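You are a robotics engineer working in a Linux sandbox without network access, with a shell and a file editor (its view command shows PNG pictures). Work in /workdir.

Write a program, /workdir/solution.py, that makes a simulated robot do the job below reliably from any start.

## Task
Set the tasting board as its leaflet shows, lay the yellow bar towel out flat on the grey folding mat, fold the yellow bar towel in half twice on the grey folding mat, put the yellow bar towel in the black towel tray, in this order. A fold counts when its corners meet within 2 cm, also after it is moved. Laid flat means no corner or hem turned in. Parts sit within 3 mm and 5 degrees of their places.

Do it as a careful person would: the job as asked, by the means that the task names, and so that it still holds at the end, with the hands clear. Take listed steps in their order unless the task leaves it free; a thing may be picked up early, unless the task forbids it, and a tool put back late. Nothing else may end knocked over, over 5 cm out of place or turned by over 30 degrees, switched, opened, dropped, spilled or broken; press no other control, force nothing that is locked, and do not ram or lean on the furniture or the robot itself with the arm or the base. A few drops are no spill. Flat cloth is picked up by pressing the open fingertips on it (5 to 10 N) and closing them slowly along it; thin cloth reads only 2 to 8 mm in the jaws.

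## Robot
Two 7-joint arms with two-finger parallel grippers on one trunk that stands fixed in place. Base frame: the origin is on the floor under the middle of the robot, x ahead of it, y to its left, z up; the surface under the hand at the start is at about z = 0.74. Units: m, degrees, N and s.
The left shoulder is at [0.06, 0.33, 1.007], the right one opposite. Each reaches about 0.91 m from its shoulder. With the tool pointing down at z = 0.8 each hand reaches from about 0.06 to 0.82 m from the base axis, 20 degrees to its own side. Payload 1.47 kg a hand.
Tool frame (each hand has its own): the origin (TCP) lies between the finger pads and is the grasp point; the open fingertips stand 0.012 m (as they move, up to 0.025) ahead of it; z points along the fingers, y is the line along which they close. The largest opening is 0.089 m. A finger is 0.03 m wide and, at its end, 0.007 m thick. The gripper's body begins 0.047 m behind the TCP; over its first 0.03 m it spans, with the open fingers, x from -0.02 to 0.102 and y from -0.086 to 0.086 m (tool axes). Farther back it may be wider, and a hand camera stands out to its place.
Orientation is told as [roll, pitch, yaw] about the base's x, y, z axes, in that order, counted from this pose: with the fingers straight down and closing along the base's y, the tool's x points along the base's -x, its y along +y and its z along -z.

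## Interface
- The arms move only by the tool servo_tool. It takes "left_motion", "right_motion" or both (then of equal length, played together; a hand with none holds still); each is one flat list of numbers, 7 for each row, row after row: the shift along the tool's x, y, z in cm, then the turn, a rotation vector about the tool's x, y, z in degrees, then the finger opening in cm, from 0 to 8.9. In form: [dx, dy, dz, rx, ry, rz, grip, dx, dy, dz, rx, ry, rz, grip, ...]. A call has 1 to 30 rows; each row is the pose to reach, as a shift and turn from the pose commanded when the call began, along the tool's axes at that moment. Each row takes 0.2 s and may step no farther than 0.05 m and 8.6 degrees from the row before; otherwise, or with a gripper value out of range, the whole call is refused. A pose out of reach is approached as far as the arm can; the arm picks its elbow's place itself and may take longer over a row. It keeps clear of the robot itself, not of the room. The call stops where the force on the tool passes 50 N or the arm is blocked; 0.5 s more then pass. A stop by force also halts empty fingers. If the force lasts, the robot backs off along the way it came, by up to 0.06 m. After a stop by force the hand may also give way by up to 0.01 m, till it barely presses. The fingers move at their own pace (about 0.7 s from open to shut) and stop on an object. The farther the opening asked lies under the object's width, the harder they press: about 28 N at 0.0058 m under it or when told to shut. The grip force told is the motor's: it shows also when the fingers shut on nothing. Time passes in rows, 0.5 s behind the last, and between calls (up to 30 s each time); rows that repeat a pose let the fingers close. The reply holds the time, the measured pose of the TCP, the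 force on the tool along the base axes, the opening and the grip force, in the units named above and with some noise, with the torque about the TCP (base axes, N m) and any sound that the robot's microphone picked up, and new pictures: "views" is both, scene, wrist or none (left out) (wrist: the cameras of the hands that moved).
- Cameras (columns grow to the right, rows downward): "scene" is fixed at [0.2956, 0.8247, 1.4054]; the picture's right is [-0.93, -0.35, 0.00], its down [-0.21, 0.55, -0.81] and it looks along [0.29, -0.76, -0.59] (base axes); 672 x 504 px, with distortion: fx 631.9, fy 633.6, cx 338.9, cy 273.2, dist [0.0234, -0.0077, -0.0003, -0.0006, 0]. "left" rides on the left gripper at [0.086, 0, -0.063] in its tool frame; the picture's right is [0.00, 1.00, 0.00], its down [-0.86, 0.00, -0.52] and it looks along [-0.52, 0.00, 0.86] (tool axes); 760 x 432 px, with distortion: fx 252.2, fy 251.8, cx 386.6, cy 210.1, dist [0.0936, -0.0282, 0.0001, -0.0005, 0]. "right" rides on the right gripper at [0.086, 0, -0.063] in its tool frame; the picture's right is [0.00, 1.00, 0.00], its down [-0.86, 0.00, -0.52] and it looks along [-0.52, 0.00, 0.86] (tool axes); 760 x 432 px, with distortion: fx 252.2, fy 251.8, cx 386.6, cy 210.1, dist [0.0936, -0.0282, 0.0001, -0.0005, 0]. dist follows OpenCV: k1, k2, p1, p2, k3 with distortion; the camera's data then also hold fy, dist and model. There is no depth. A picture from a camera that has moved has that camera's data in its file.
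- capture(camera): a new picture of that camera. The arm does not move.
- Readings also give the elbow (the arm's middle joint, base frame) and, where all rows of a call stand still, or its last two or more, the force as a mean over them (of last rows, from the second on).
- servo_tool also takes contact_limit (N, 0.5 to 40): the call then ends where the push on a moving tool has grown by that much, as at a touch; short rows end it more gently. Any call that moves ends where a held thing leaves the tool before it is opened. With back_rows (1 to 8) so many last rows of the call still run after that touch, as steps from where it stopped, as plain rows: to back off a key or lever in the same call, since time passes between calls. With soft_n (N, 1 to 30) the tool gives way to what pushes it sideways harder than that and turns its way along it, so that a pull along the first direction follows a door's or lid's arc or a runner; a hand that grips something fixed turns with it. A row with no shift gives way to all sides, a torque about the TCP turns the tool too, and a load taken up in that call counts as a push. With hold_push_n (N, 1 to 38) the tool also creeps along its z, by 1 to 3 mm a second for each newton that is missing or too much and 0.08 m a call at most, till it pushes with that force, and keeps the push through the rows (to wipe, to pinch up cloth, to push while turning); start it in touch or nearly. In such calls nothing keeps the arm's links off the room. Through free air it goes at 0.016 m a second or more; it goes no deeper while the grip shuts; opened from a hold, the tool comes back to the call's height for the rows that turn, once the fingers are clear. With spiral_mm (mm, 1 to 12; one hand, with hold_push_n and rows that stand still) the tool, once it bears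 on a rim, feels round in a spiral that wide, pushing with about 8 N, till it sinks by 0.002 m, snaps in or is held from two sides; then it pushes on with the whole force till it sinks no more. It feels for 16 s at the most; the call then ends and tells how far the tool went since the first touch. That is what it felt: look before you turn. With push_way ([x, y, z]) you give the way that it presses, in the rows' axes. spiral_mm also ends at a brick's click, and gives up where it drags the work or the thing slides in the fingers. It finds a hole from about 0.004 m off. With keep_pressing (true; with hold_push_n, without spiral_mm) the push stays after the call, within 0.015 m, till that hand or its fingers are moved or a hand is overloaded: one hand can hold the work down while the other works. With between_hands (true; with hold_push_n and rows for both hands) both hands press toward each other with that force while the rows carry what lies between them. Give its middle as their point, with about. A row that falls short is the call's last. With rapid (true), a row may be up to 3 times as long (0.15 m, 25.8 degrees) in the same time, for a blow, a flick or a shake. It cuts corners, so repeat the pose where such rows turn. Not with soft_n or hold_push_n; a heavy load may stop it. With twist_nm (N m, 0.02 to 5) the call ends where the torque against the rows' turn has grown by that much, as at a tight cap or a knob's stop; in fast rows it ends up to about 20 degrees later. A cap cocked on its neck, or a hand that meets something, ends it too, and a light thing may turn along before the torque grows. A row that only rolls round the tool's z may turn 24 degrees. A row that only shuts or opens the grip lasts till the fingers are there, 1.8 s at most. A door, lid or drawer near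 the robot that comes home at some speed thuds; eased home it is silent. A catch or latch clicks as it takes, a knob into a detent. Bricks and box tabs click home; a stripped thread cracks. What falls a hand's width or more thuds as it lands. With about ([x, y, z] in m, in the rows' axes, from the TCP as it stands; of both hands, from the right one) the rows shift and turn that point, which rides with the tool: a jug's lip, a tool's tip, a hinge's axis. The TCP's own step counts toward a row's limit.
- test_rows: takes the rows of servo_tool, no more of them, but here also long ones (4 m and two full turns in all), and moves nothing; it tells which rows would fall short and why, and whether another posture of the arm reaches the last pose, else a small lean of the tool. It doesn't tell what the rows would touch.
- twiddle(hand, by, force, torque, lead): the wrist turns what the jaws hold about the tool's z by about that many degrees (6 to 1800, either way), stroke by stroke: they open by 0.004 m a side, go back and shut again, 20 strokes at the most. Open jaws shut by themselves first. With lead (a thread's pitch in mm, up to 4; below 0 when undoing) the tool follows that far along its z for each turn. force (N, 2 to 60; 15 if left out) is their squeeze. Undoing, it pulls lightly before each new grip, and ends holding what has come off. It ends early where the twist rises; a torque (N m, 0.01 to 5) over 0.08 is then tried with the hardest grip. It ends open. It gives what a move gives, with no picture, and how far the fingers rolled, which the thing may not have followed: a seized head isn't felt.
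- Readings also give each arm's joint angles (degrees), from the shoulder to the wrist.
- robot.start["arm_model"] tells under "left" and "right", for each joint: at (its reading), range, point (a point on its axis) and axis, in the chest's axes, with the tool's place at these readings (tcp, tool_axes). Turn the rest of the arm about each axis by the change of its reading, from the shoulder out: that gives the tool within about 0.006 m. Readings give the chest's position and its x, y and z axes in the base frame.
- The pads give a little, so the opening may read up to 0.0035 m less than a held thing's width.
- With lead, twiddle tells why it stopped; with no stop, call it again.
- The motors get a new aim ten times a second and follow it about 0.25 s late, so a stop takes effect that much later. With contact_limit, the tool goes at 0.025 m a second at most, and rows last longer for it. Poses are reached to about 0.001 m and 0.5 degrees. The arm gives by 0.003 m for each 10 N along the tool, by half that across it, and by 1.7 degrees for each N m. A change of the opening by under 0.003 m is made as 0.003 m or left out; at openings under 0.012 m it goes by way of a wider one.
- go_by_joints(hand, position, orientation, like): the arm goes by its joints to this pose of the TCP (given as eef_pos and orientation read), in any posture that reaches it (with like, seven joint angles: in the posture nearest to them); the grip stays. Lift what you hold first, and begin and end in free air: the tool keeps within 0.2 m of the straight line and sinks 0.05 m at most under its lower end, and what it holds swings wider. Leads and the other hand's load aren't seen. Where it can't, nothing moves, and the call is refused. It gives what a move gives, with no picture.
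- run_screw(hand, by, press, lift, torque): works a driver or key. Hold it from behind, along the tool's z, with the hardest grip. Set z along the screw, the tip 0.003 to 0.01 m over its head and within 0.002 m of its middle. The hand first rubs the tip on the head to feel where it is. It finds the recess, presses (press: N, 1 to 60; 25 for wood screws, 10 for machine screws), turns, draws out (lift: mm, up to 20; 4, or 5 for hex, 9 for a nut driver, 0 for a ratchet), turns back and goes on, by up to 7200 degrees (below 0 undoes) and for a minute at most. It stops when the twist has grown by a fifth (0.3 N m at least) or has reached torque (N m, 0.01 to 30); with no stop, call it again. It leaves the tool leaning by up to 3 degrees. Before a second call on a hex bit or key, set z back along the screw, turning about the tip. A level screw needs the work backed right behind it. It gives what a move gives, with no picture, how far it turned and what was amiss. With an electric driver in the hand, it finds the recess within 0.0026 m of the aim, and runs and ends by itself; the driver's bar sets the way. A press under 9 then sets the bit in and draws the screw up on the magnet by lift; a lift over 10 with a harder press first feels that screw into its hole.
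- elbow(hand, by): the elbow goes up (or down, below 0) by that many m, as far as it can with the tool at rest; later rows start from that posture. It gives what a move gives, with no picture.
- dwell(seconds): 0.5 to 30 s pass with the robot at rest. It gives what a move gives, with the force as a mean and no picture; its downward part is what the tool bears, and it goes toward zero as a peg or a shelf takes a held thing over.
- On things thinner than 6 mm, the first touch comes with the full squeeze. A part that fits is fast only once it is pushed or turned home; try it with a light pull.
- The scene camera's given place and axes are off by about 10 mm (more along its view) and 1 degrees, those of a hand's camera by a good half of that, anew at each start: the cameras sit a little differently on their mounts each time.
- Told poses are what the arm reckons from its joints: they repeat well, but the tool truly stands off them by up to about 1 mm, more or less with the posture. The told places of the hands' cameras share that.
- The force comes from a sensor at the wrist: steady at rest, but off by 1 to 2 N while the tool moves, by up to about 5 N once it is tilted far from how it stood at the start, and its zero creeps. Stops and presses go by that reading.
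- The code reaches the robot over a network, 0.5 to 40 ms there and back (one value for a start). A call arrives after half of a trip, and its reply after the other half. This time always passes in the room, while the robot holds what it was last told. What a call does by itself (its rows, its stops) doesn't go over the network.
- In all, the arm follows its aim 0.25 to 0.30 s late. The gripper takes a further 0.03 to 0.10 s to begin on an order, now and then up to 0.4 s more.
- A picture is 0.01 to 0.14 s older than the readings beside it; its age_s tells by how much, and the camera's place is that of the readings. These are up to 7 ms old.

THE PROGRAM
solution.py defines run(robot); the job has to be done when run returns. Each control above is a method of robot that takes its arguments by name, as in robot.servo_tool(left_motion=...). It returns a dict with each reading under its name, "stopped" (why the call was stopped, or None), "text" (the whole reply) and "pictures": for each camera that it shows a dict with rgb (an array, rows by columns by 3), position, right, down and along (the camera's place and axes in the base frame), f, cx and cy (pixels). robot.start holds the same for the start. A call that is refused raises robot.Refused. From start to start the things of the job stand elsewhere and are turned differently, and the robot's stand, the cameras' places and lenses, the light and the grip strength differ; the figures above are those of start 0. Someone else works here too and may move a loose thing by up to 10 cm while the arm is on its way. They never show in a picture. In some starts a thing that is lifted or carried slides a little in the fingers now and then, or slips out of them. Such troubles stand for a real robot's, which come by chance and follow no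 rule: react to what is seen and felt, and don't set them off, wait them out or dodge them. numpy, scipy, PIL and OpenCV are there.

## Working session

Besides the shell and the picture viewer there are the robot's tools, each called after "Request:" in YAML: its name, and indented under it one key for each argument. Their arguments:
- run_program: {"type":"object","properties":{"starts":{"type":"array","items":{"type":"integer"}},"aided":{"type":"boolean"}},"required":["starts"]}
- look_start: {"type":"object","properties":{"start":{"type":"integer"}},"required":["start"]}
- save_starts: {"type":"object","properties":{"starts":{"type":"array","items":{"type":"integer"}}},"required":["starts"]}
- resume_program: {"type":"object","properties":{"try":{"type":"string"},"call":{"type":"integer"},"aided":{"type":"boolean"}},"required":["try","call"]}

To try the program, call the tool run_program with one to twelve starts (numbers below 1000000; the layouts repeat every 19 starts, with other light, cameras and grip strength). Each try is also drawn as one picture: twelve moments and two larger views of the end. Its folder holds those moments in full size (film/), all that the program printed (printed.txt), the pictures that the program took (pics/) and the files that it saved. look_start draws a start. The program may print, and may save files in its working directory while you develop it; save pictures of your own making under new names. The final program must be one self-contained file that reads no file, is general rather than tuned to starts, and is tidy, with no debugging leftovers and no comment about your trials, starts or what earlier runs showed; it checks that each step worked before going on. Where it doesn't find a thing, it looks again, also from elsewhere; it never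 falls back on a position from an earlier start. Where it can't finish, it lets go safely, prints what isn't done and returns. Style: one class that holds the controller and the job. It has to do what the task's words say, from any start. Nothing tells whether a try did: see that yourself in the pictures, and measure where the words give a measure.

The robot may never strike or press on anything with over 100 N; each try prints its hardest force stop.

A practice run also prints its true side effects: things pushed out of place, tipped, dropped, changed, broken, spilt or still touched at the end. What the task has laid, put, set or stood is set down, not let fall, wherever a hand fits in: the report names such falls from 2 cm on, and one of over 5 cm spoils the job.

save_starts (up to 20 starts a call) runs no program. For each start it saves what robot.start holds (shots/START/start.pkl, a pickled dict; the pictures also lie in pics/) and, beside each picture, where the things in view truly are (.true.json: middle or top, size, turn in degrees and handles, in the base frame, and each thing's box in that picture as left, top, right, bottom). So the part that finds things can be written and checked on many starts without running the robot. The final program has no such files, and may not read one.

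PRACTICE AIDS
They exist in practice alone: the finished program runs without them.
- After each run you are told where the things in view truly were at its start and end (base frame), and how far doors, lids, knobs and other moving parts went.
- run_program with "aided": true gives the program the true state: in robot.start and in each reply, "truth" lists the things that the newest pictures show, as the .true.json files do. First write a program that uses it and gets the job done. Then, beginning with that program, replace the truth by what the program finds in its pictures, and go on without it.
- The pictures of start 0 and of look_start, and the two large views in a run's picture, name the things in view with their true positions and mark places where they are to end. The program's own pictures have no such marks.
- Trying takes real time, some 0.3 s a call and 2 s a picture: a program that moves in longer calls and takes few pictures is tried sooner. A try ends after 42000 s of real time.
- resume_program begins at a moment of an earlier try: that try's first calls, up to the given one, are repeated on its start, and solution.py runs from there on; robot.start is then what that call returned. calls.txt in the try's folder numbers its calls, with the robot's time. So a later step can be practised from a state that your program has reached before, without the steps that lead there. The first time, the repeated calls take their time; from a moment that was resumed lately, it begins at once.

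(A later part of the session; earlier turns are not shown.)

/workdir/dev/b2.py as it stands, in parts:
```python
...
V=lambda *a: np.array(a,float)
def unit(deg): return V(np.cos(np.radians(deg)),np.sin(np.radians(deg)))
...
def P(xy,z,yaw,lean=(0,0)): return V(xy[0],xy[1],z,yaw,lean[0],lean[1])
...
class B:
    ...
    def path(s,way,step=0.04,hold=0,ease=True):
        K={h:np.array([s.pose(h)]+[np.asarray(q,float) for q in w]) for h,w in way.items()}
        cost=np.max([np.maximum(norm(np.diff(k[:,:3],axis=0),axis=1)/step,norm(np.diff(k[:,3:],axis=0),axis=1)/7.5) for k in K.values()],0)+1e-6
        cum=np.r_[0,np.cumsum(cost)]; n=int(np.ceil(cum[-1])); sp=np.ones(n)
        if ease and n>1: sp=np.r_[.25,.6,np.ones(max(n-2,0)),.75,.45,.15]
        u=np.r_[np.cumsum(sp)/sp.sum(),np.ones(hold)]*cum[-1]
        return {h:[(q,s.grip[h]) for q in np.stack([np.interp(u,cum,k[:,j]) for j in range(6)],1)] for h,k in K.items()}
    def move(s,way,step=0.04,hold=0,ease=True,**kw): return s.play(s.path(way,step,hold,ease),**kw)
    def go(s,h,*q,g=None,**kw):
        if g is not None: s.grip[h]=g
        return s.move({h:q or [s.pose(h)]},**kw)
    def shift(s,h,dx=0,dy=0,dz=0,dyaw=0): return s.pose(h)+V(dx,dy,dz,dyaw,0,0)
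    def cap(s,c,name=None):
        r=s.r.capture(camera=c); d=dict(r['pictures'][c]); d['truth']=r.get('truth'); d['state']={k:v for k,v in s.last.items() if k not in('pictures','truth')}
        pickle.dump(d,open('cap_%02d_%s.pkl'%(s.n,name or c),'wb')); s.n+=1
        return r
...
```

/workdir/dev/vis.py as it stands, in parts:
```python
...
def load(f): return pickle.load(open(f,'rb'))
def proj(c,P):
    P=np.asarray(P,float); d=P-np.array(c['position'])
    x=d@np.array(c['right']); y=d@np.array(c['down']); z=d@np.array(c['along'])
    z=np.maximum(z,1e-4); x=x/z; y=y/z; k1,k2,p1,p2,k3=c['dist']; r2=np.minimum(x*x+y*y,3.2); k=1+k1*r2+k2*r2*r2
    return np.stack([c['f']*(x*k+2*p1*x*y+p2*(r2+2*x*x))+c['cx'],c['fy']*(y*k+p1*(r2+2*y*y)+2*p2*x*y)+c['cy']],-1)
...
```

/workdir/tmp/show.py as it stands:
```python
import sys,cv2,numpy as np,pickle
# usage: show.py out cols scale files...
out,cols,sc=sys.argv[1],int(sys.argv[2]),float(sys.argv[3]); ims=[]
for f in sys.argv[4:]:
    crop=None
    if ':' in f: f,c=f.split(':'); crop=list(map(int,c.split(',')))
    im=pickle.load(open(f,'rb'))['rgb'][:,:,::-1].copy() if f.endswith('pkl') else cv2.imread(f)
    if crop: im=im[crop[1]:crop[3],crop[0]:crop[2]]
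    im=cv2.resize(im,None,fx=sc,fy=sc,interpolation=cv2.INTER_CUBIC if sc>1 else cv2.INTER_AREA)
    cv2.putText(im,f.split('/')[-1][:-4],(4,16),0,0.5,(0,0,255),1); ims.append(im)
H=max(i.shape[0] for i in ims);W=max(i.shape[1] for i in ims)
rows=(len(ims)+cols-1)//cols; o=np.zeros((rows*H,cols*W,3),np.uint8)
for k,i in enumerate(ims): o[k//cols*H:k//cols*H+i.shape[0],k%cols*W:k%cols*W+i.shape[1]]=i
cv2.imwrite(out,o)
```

View /workdir/tmp/a.png

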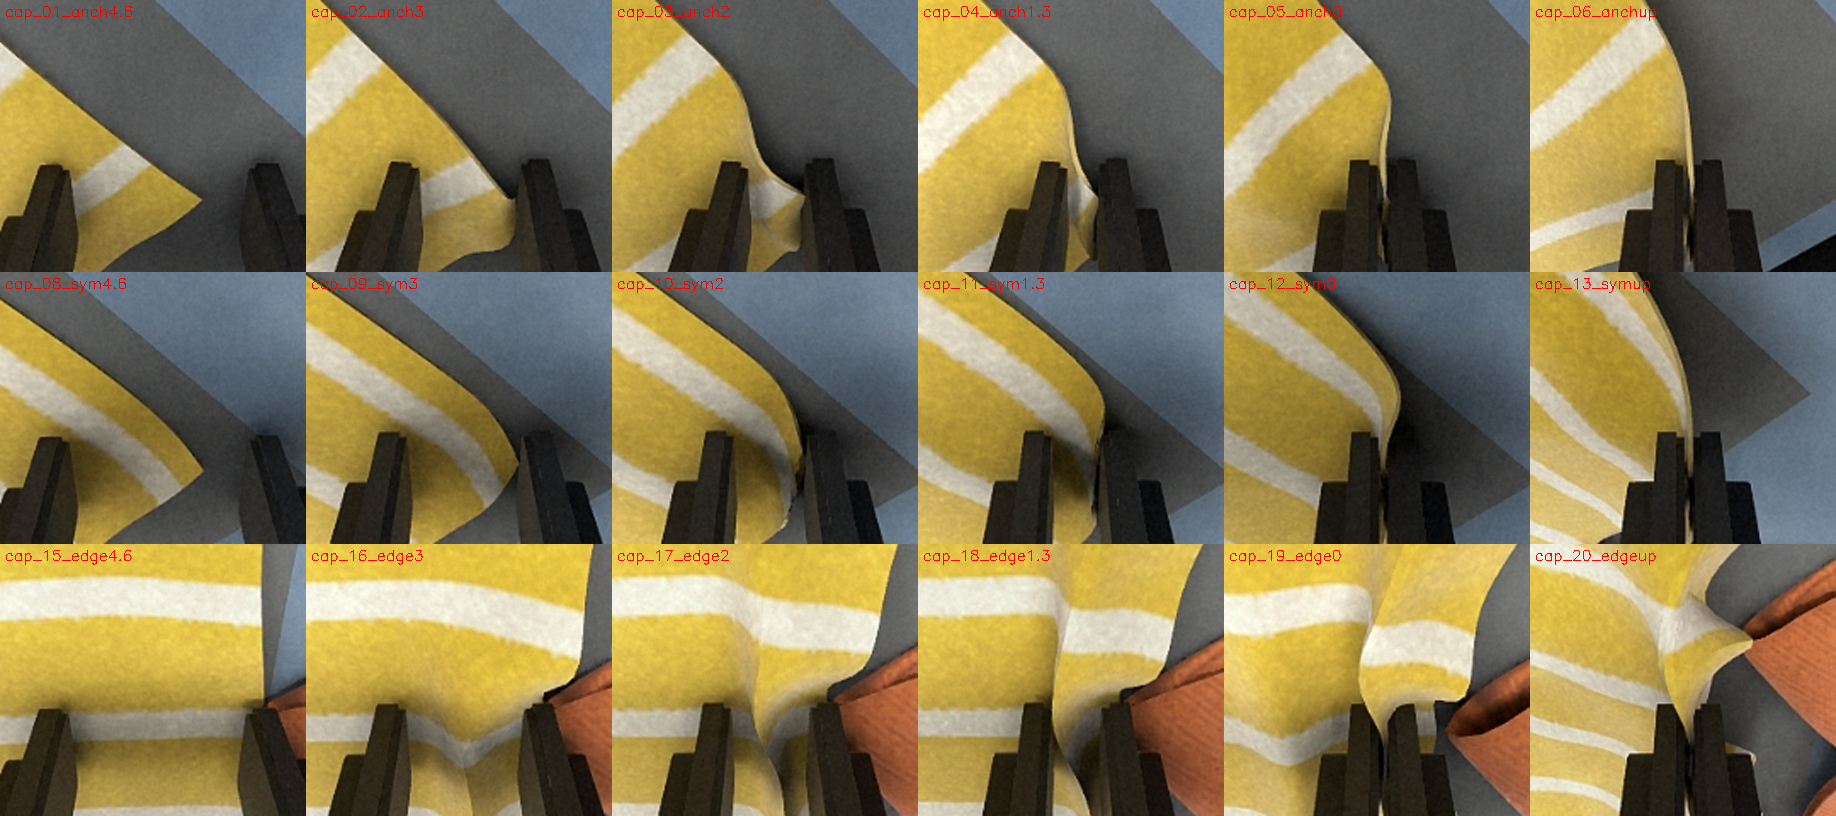

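```bash
cd /workdir; python tmp/show.py tmp/a.png 2 1.2 runs/002_start0/cap_00{0,1,2,3}_left.pkl; python -c "
import sys; sys.path.insert(0,'dev'); import vis
for i in range(5):
    c=vis.load('runs/002_start0/cap_00%d_left.pkl'%i); print(c['position'],c['along'],[k for k in c])"
```

```text
[0.3835 0.1641 0.9434] [ 0.5142  0.0036 -0.8577] ['position', 'right', 'down', 'along', 'f', 'cx', 'cy', 'fy', 'dist', 'model', 'age_s', 'rgb', 'reply']
[0.4478 0.1638 0.9736] [ 0.1097  0.0022 -0.994 ] ['position', 'right', 'down', 'along', 'f', 'cx', 'cy', 'fy', 'dist', 'model', 'age_s', 'rgb', 'reply']
[0.2433 0.1634 0.963 ] [ 0.5217  0.0042 -0.8531] ['position', 'right', 'down', 'along', 'f', 'cx', 'cy', 'fy', 'dist', 'model', 'age_s', 'rgb', 'reply']
[0.5206 0.1136 0.9636] [-0.0052  0.5194 -0.8545] ['position', 'right', 'down', 'along', 'f', 'cx', 'cy', 'fy', 'dist', 'model', 'age_s', 'rgb', 'reply']
[0.6137 0.1997 0.9317] [ 8.768e-01  6.000e-04 -4.808e-01] ['position', 'right', 'down', 'along', 'f', 'cx', 'cy', 'fy', 'dist', 'model', 'age_s', 'rgb', 'reply']
```

View /workdir/tmp/a.png

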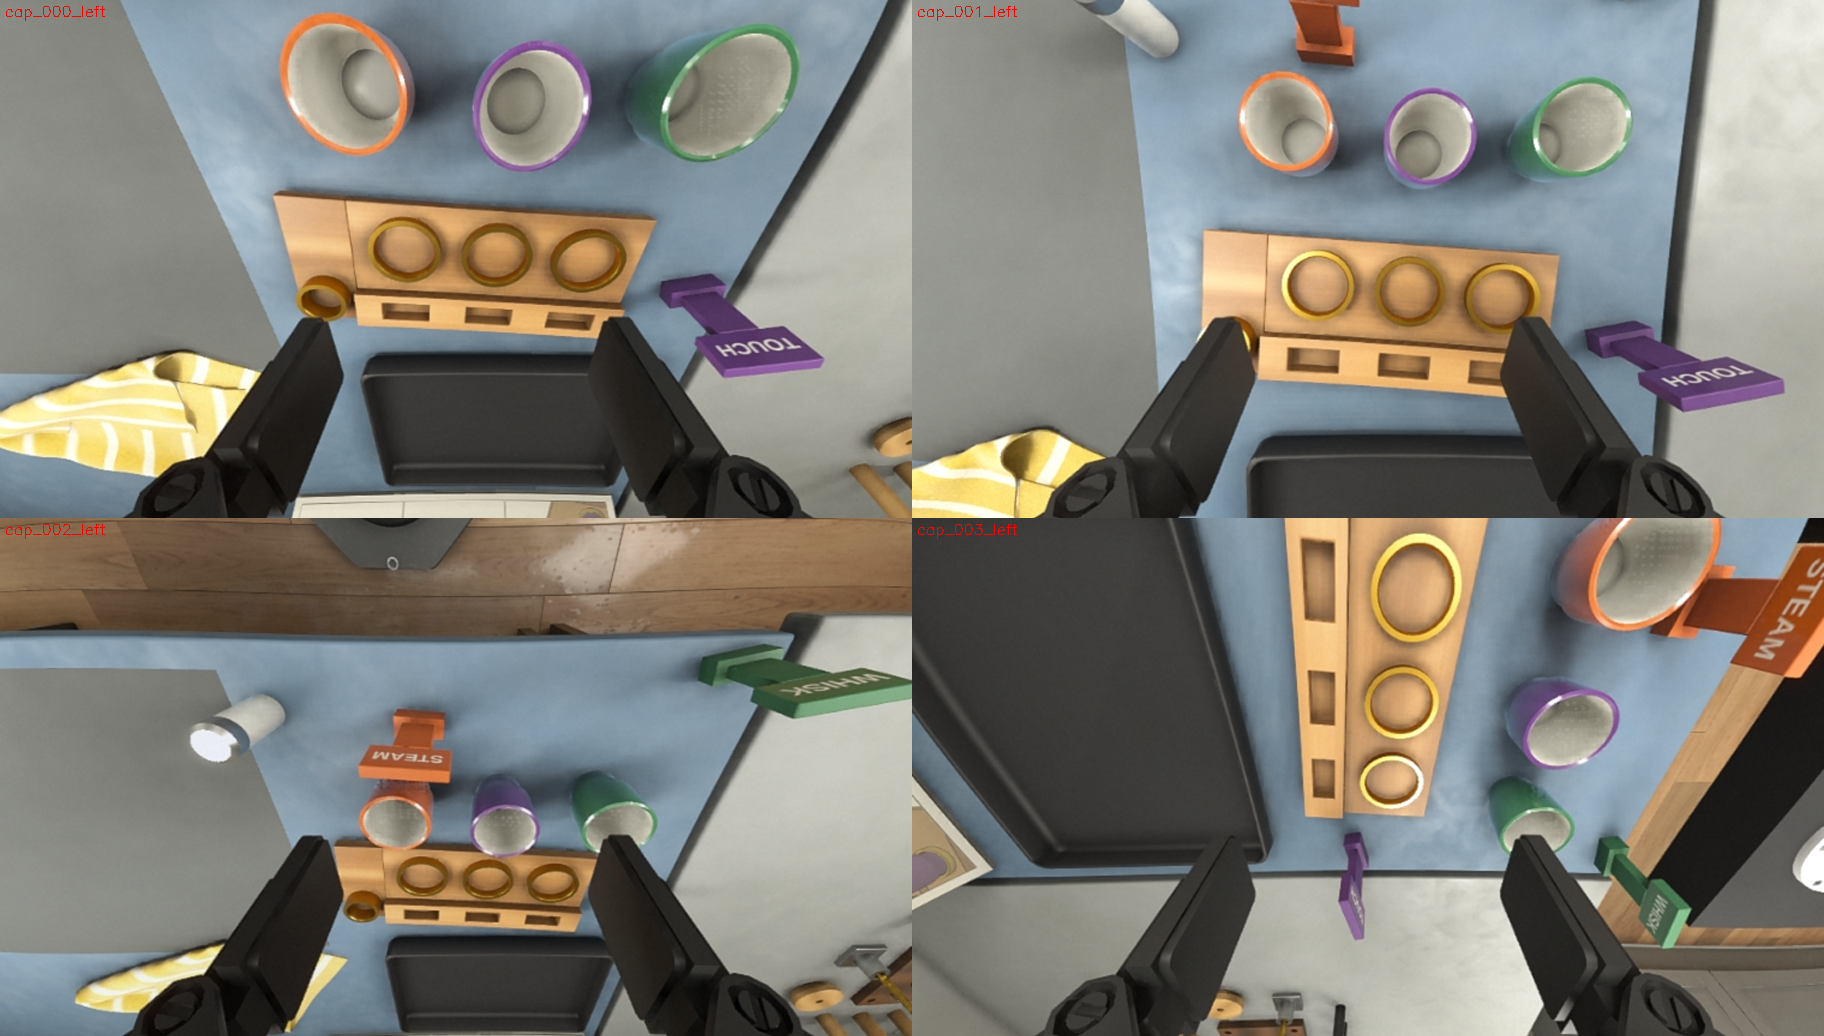

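```bash
cd /workdir; cat > solution.py <<'EOF'
import sys; sys.path.insert(0,'/workdir/dev')
from b2 import *
def run(robot):
    b=B(robot)
    T={t['name']:t for t in robot.start['truth']}; mx,my,_=T['grey folding mat']['top']; c=V(*T['tasting board']['centre'][:2])
    for i,(ql,qr) in enumerate([(P((.42,.33),1.02,90,(0,-15)),P((.42,-.28),1.02,-90,(0,15))),(P((.36,.25),1.04,180,(20,0)),P((.36,-.18),1.04,-180,(20,0))),(P((.42,.17),1.02,270,(0,15)),P((.42,-.15),1.02,-270,(0,-15)))]):
        b.move({L:[ql],Rr:[qr]},hold=2); b.cap(L,'SL'); b.cap(Rr,'SR')
    for yaw in (270,180,90,30):
        u=unit(yaw+180)
        b.go(L,P(c-u*.025,.89,yaw,u*5),hold=2); b.cap(L,'board')
    for n in ('green tasting cup','purple name sign','cocoa shaker'):
        p=V(*T[n]['centre'][:2])
        for yaw in (90,180):
            u=unit(yaw+180); b.go(L,P(p+u*.0,.86,yaw,u*0),hold=2); b.cap(L,n.split()[-1])
    # right gripper seen from the side
    b.move({L:[P((.45,.12),1.0,180)],Rr:[P((.45,-.22),.95,-90)]})
    b.go(L,P((.45,.06),1.0,90,(0,0))); b.go(L,P((.45,-.03),.92,90,(0,-100+0)))
    for g in (8.9,5.4,0):
        b.go(Rr,g=g,hold=5); b.cap(L,'grip%d'%g)
    b.go(Rr,b.shift(Rr,dyaw=-90),g=5.4,hold=2); b.cap(L,'gripside')
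EOF
python - <<'EOF'
s=open('/workdir/solution.py').read()
s=s.replace("b.go(L,P((.45,.06),1.0,90,(0,0))); b.go(L,P((.45,-.03),.92,90,(0,-100+0)))","b.go(L,P((.45,.10),1.0,90,(0,0))); b.go(L,P((.45,-.03),.90,90,(0,-90)),hold=2)").replace("P((.45,-.22),.95,-90)","P((.45,-.20),.90,-270)")
open('/workdir/solution.py','w').write(s)
EOF
```

```text
(no output)
```

Request:
run_program:
  starts: [3]
  aided: true

```text
start 3: the program ran to its end; ended at 72 s after 40 calls; force stops 0; side effects: none; picture: runs/015_start3/film.png
truly, at the start (base frame, m): tasting board middle [0.471, 0.235, 0.752], turned -89.0 degrees; orange tasting cup middle [0.348, 0.096, 0.766], turned -114.0 degrees; orange name sign middle [0.29, 0.218, 0.78], turned -66.0 degrees; green tasting cup middle [0.356, 0.356, 0.766], turned -153.0 degrees; green name sign middle [0.263, 0.101, 0.78], turned -81.0 degrees; purple tasting cup middle [0.363, 0.274, 0.766], turned 71.0 degrees; purple name sign middle [0.356, 0.208, 0.78], turned -173.0 degrees; cocoa shaker middle [0.347, 0.162, 0.769], turned -97.0 degrees; yellow bar towel middle [0.669, -0.117, 0.744], its own corners [[0.645, 0.074, 0.741], [0.698, -0.072, 0.743], [0.678, -0.202, 0.743], [0.635, 0.007, 0.742]], 43% lying open; grey folding mat top [0.42, -0.2, 0.74], turned 90.0 degrees; black towel tray inside top [0.67, 0.255, 0.744], turned 90.0 degrees; black towel tray middle [0.67, 0.255, 0.752], turned -90.0 degrees
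truly, at the end (base frame, m): tasting board middle [0.471, 0.235, 0.752], turned -89.0 degrees; orange tasting cup middle [0.348, 0.096, 0.766], turned -114.0 degrees; orange name sign middle [0.29, 0.218, 0.78], turned -66.0 degrees; green tasting cup middle [0.356, 0.356, 0.766], turned -153.0 degrees; green name sign middle [0.263, 0.101, 0.78], turned -81.0 degrees; purple tasting cup middle [0.363, 0.274, 0.766], turned 71.0 degrees; purple name sign middle [0.356, 0.208, 0.78], turned -173.0 degrees; cocoa shaker middle [0.347, 0.162, 0.769], turned -97.0 degrees; yellow bar towel middle [0.669, -0.117, 0.744], its own corners [[0.645, 0.074, 0.741], [0.698, -0.072, 0.743], [0.678, -0.202, 0.743], [0.635, 0.007, 0.742]], 43% lying open; grey folding mat top [0.42, -0.2, 0.74], turned 90.0 degrees; black towel tray inside top [0.67, 0.255, 0.744], turned 90.0 degrees; black towel tray middle [0.67, 0.255, 0.752], turned -90.0 degrees; orange t-shirt middle [0.41, -0.605, 0.749], its own corners (two of the hem, then the upper outer ends) [[0.438, -0.589, 0.748], [0.516, -0.511, 0.755], [0.49, -0.829, 0.741], [0.511, -0.538, 0.748]], the middle of its top edge [0.534, -0.574, 0.742], 46% lying open
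```

```bash
cd /workdir; grep '!!' runs/015*/log.txt | cut -c1-200; python tmp/show.py tmp/a.png 4 0.62 runs/015*/cap_*.pkl
```

```text
(no output)
```

View /workdir/tmp/a.png

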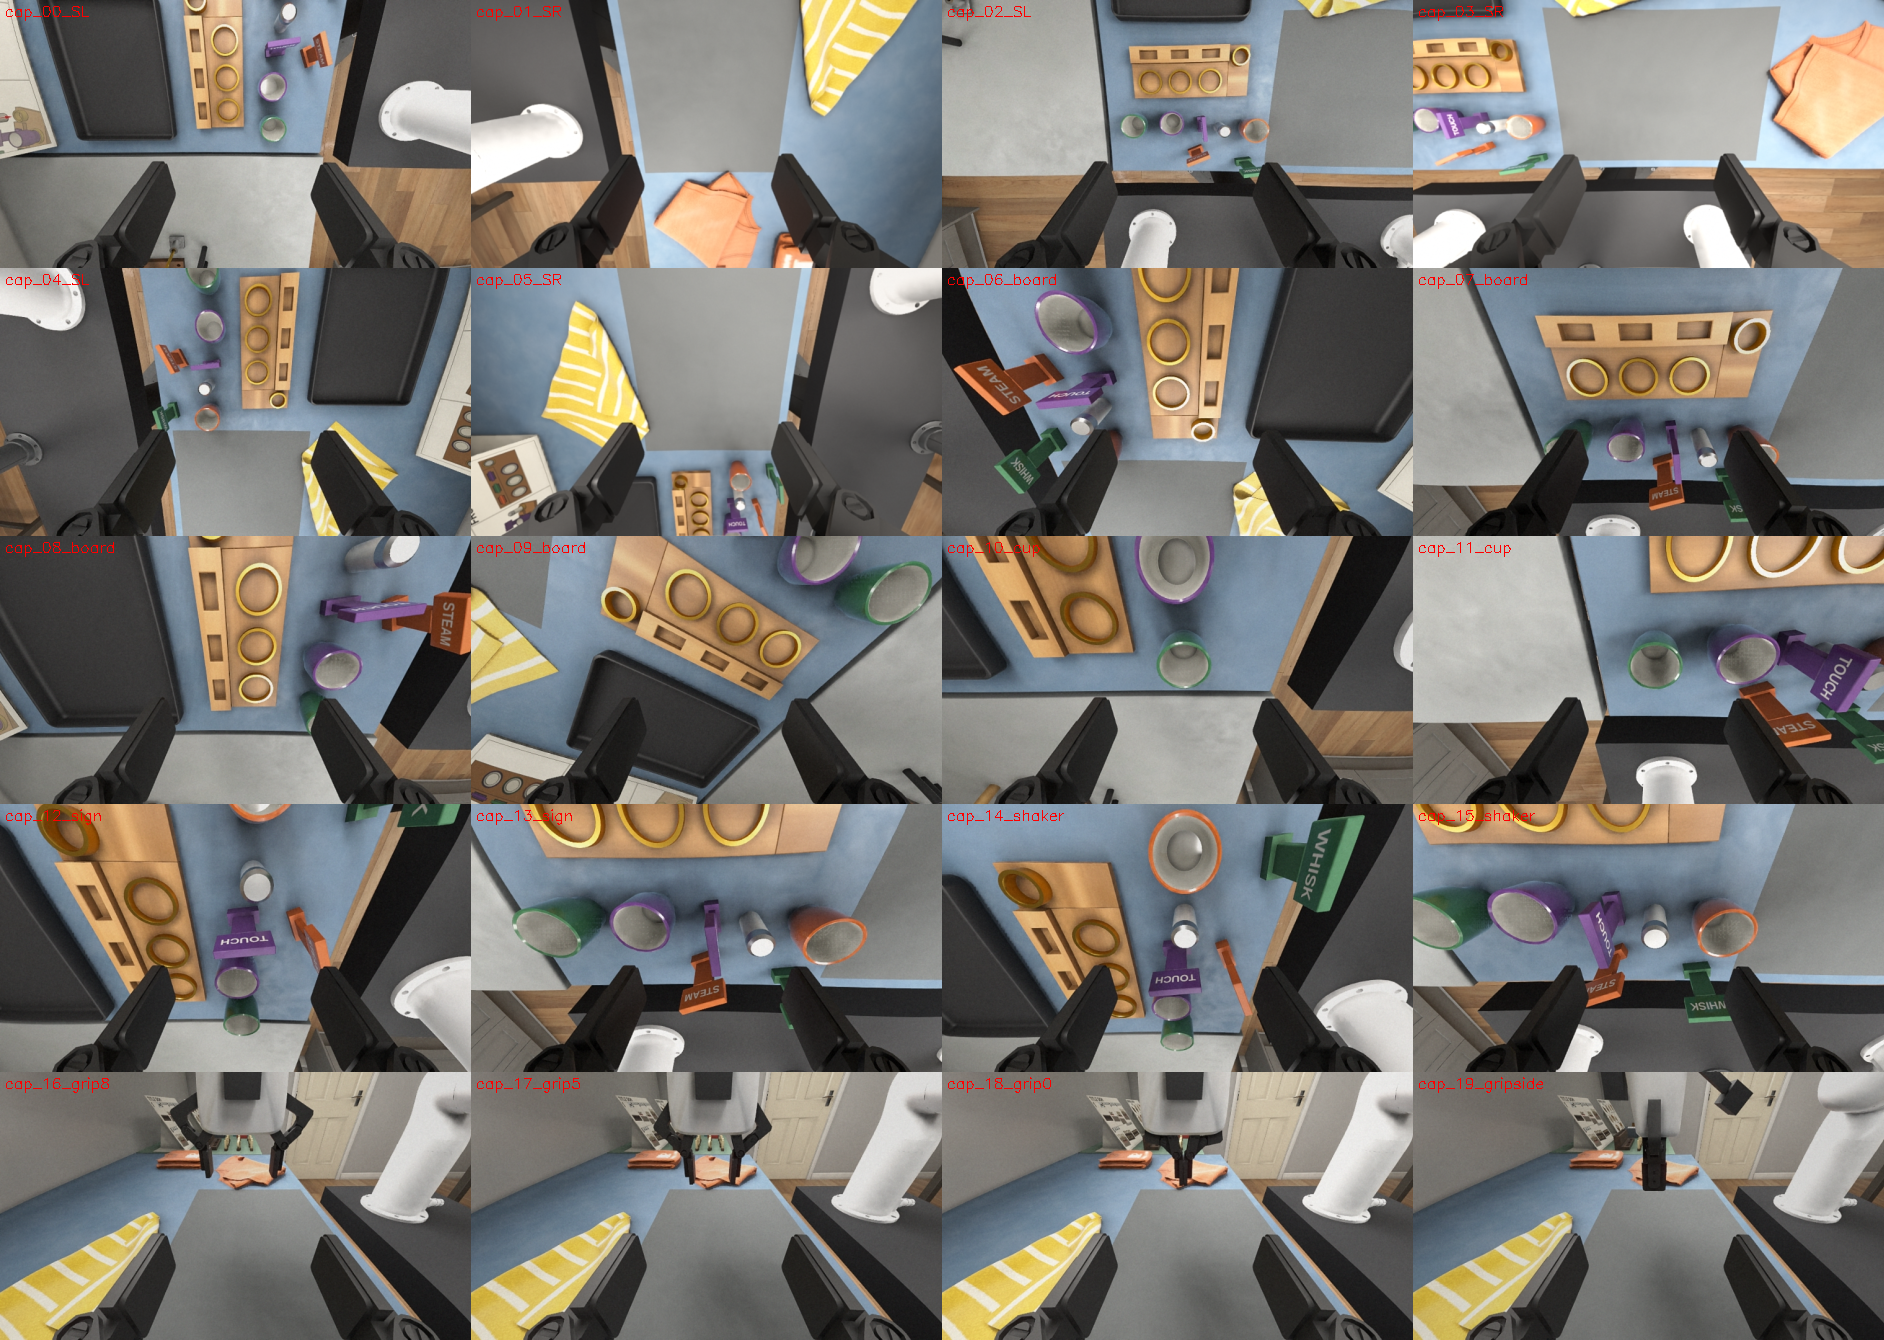

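```bash
cd /workdir; cat > tmp/t2.py <<'EOF'
import sys,glob; sys.path.insert(0,'dev'); import vis,cv2,numpy as np
ims=[]
for f in sorted(glob.glob('runs/015*/cap_1[6-9]*')):
    c=vis.load(f); p=np.array(c['state']['right_eef_pos']); res=0.0005
    X,Z=np.meshgrid(np.arange(-.11,.11,res),np.arange(.13,-.04,-res))
    uv=vis.proj(c,p+np.stack([X,X*0+.008,Z],-1)).astype(np.float32); im=cv2.remap(c['rgb'],uv[...,0],uv[...,1],cv2.INTER_CUBIC)[:,:,::-1]
    im=(255*(im/255.)**.5).astype(np.uint8).copy()
    for x in np.arange(-.1,.101,.01):
        for z in np.arange(-.03,.121,.01): cv2.circle(im,(int(round((x+.11)/res)),int(round((.13-z)/res))),1,(0,0,255) if abs(x)>1e-6 and abs(z)>1e-6 else (0,255,0),-1)
    ims.append(im)
a=np.hstack(ims)
ims=[]
for f,z in (('07',.764),('07',.752)):
    c=vis.load(glob.glob('runs/015*/cap_%s*'%f)[0]); res=.0003125
    im=vis.top(c,.471-.07,.471+.07,.235-.1375,.235+.1375,z,res)[:,:,::-1].copy()
    for x in np.arange(-.06,.061,.01):
        for y in np.arange(-.13,.131,.01): cv2.circle(im,(int(round((.1375-y)/res)),int(round((.07-x)/res))),1,(0,0,255) if abs(x)>1e-6 and abs(y)>1e-6 else (0,255,0),-1)
    ims.append(im)
b=np.hstack(ims)[:,:a.shape[1]]
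cv2.imwrite('tmp/a.png',np.vstack([a[:,:b.shape[1]],b]))
EOF
python tmp/t2.py
```

```text
(no output)
```

View /workdir/tmp/a.png

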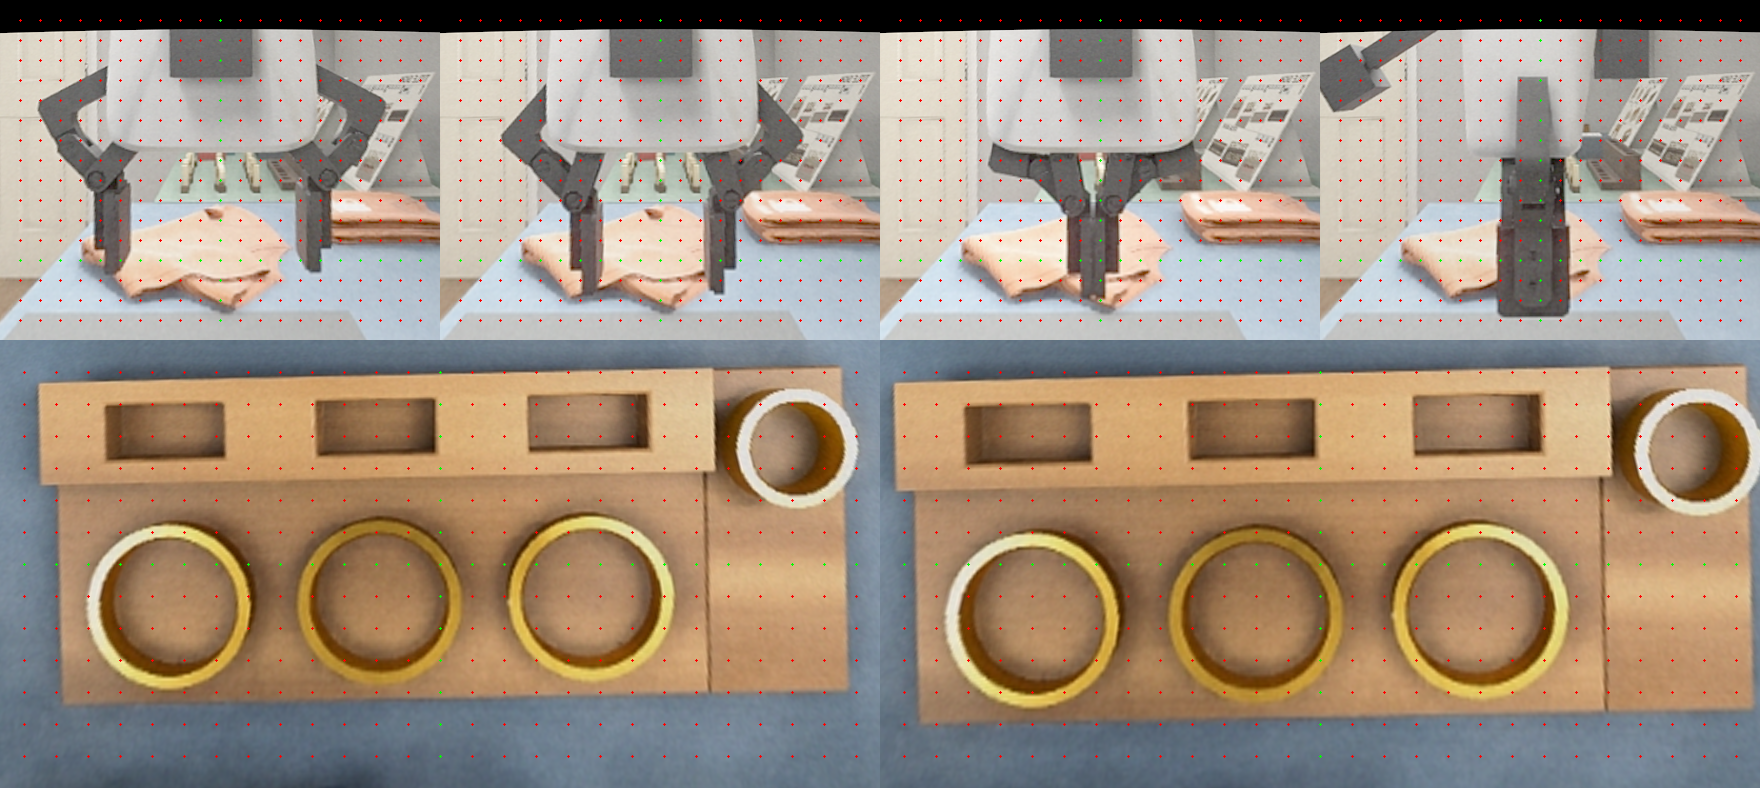

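```bash
cd /workdir; cat > dev/ef.py <<'EOF'
import numpy as np, cv2, pickle, glob
from scipy.spatial.transform import Rotation as Rot
from scipy.optimize import least_squares
norm=np.linalg.norm
def view(c):
    v=dict(c); v['R']=np.array([c['right'],c['down'],c['along']]); v['C']=np.array(c['position'])
    v['img']=cv2.GaussianBlur(c['rgb'].astype(np.float32),(0,0),0.7); return v
def project(v,P,d):
    X=((np.asarray(P)-v['C'])@v['R'].T-d[3:])@Rot.from_rotvec(d[:3]).as_matrix()
    z=np.maximum(X[...,2],1e-3); x=X[...,0]/z; y=X[...,1]/z; k1,k2,p1,p2,_=v['dist']; r2=np.minimum(x*x+y*y,3.2); k=1+k1*r2+k2*r2*r2
    return np.stack([v['f']*(x*k+2*p1*x*y+p2*(r2+2*x*x))+v['cx'],v['fy']*(y*k+p1*(r2+2*y*y)+2*p2*x*y)+v['cy']],-1)
def sample(img,uv):
    uv=uv.astype(np.float32); return cv2.remap(img,uv[...,0],uv[...,1],cv2.INTER_LINEAR,borderMode=cv2.BORDER_REPLICATE)
def circ(x,y,r,z,n=32):
    a=np.arange(n+1)*2*np.pi/n; return np.stack([x+r*np.cos(a),y+r*np.sin(a),np.full(n+1,z)],1)
def line(a,b,n): return np.linspace(a,b,n+1)
def rect(x0,x1,y0,y1,z,nx,ny):
    c=[(x0,y0,z),(x1,y0,z),(x1,y1,z),(x0,y1,z)]
    return [line(c[i],c[(i+1)%4],(nx,ny)[i%2]) for i in range(4)]
def place(P,x,y,yaw,z=.74): return P@Rot.from_euler('z',yaw,degrees=True).as_matrix().T+[x,y,z]
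def segs(curves): return np.concatenate([c[:-1] for c in curves]),np.concatenate([c[1:] for c in curves])
def match(v,A,B,d,r,shift=0):
    a,b=project(v,A,d),project(v,B,d); m=(a+b)/2; t=b-a; n=np.stack([t[:,1],-t[:,0]],1)/(norm(t,axis=1)[:,None]+1e-9)
    ok=(m[:,0]>3)&(m[:,0]<756)&(m[:,1]>3)&(m[:,1]<428)
    if shift:
        gx=cv2.Sobel(v['img'],-1,1,0)/8; gy=cv2.Sobel(v['img'],-1,0,1)/8
        S=np.stack(np.meshgrid(*[np.arange(-shift,shift+1)]*2),-1).reshape(-1,2)
        uv=m[ok][None]+S[:,None]
        g=norm(sample(gx,uv)*n[ok][None,:,:1]+sample(gy,uv)*n[ok][None,:,1:],axis=-1)
        m=m+S[np.minimum(g,25).mean(1).argmax()]
    o=np.arange(-r-1,r+1.01,.5); pr=sample(v['img'],m[:,None]+n[:,None]*o[None,:,None])
    g=norm(pr[:,2:]-pr[:,:-2],axis=-1); o=o[1:-1]
    pk=(g[:,1:-1]>=g[:,:-2])&(g[:,1:-1]>=g[:,2:]); k=(np.minimum(g[:,1:-1],30)*pk*np.exp(-(o[1:-1]/r)**2)).argmax(1)+1; i=np.arange(len(k))
    g0,g1,g2=g[i,k-1],g[i,k],g[i,k+1]; off=o[k]+.25*(g0-g2)/np.minimum(g0-2*g1+g2,-1e-3)
    w=np.clip((g1-3)/12,0,1)*ok*pk[i,k-1]
    return m+n*np.where(w>0,off,0)[:,None],n,w
def fit(views,model,p,d,calib=True,stages=((3,12),(3,0),(2,0),(2,0),(1.5,0)),prior=None):
    p=np.array(p,float); d=np.array(d,float); p0=p.copy()
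    for r,sh in stages:
        M=[match(v,*model(p,v),d,r,sh) for v in views]
        def res(x):
            q,e=x[:len(p)],(x[len(p):] if calib else d); out=[]
            for v,(m,n,w) in zip(views,M):
                A,B=model(q,v); out.append(w*(((project(v,A,e)+project(v,B,e))/2-m)*n).sum(1))
            return np.concatenate(out+[e/.01*calib]+([(q-p0)*prior[0 if sh or r>2 else 1]] if prior else []))
        s=least_squares(res,np.r_[p,d] if calib else p,loss='cauchy',f_scale=r/4,x_scale='jac',max_nfev=15)
        p=s.x[:len(p)]; d=s.x[len(p):] if calib else d
    e=s.fun; return p,d,np.median(abs(e[e!=0]))
def draw(v,A,B,d,sc=2):
    im=cv2.resize(v['rgb'][:,:,::-1],None,fx=sc,fy=sc,interpolation=cv2.INTER_CUBIC)
    for q in (project(v,(A+B)/2,d)+.5)*sc-.5: 
        if 0<=q[0]<im.shape[1]-1 and 0<=q[1]<im.shape[0]-1: im[int(q[1]+.5),int(q[0]+.5)]=(0,0,255)
    return im
EOF
cat > tmp/t3.py <<'EOF'
import sys; sys.path.insert(0,'dev')
from ef import *
np.set_printoptions(precision=4,suppress=True,linewidth=200)
F=sorted(glob.glob('runs/015*/cap_*')); Vs=[view(pickle.load(open(F[i],'rb'))) for i in (0,2,4,6,7,8,9,10,12,14)]
names='mid pitch ringv rin rout ringz slotv sw sd su sv srin srout sz basez barv'.split()
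g0=[-.0225,.066,-.019,.0215,.0255,.020,.0355,.0185,.009,.105,.03,.015,.019,.024,.012,.0205]
def model(p,v):
    mid,pitch,rv,ri,ro,rz,sv,sw,sd,u,vv,si,so,sz,bz,bv=p[3:]; c=[]
    for k in (-1,0,1):
        x=mid+k*pitch; c+=[circ(x,rv,ri,rz),circ(x,rv,ro,rz)]+rect(x-sw,x+sw,sv-sd,sv+sd,.024,8,4)
    c+=[circ(u,vv,si,sz,24),circ(u,vv,so,sz,24)]+rect(-.1275,.0825,bv,.0525,.024,30,5)+[line((-.1275,-.0525,bz),(.1275,-.0525,bz),30),line((.1275,-.0525,bz),(.1275,.0525,bz),14),line((-.1275,-.0525,bz),(-.1275,.02,bz),12)]
    A,B=segs(c); return place(A,*p[:3]),place(B,*p[:3])
pr=(np.r_[0,0,0,np.full(16,3e4)],np.r_[0,0,0,np.full(16,3e2)])
p,d,e=fit(Vs[:3],model,[.471,.235,-89]+g0,np.zeros(6),stages=((3,10),(3,0)),prior=pr); print(p[:3],d,e)
p,d,e=fit(Vs,model,p,d,stages=((3,8),(3,0),(2,0),(2,0),(2,0),(1.5,0),(1.5,0)),prior=pr); print(p[:3],d,e); print(dict(zip(names,p[3:].round(4).tolist())))
pickle.dump(d,open('tmp/d15.pkl','wb'))
cv2.imwrite('tmp/a.png',np.hstack([draw(Vs[4],*model(p,0),d)[100:460,360:1200],draw(Vs[6],*model(p,0),d)[60:420,380:1200]]))
EOF
python tmp/t3.py
```

```text
[  0.4701   0.2336 -88.83  ] [-0.0018 -0.0053 -0.0017 -0.0015  0.0055  0.0046] 0.3497470305705729
[  0.4701   0.2345 -88.5293] [ 0.0025 -0.0035 -0.0067 -0.0016  0.0075  0.0046] 0.2857510618856949
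{'mid': -0.0224, 'pitch': 0.0658, 'ringv': -0.0188, 'rin': 0.0211, 'rout': 0.0255, 'ringz': 0.0163, 'slotv': 0.036, 'sw': 0.0187, 'sd': 0.0088, 'su': 0.1054, 'sv': 0.0273, 'srin': 0.0144, 'srout': 0.0183, 'sz': 0.0286, 'basez': 0.0154, 'barv': 0.0205}
```

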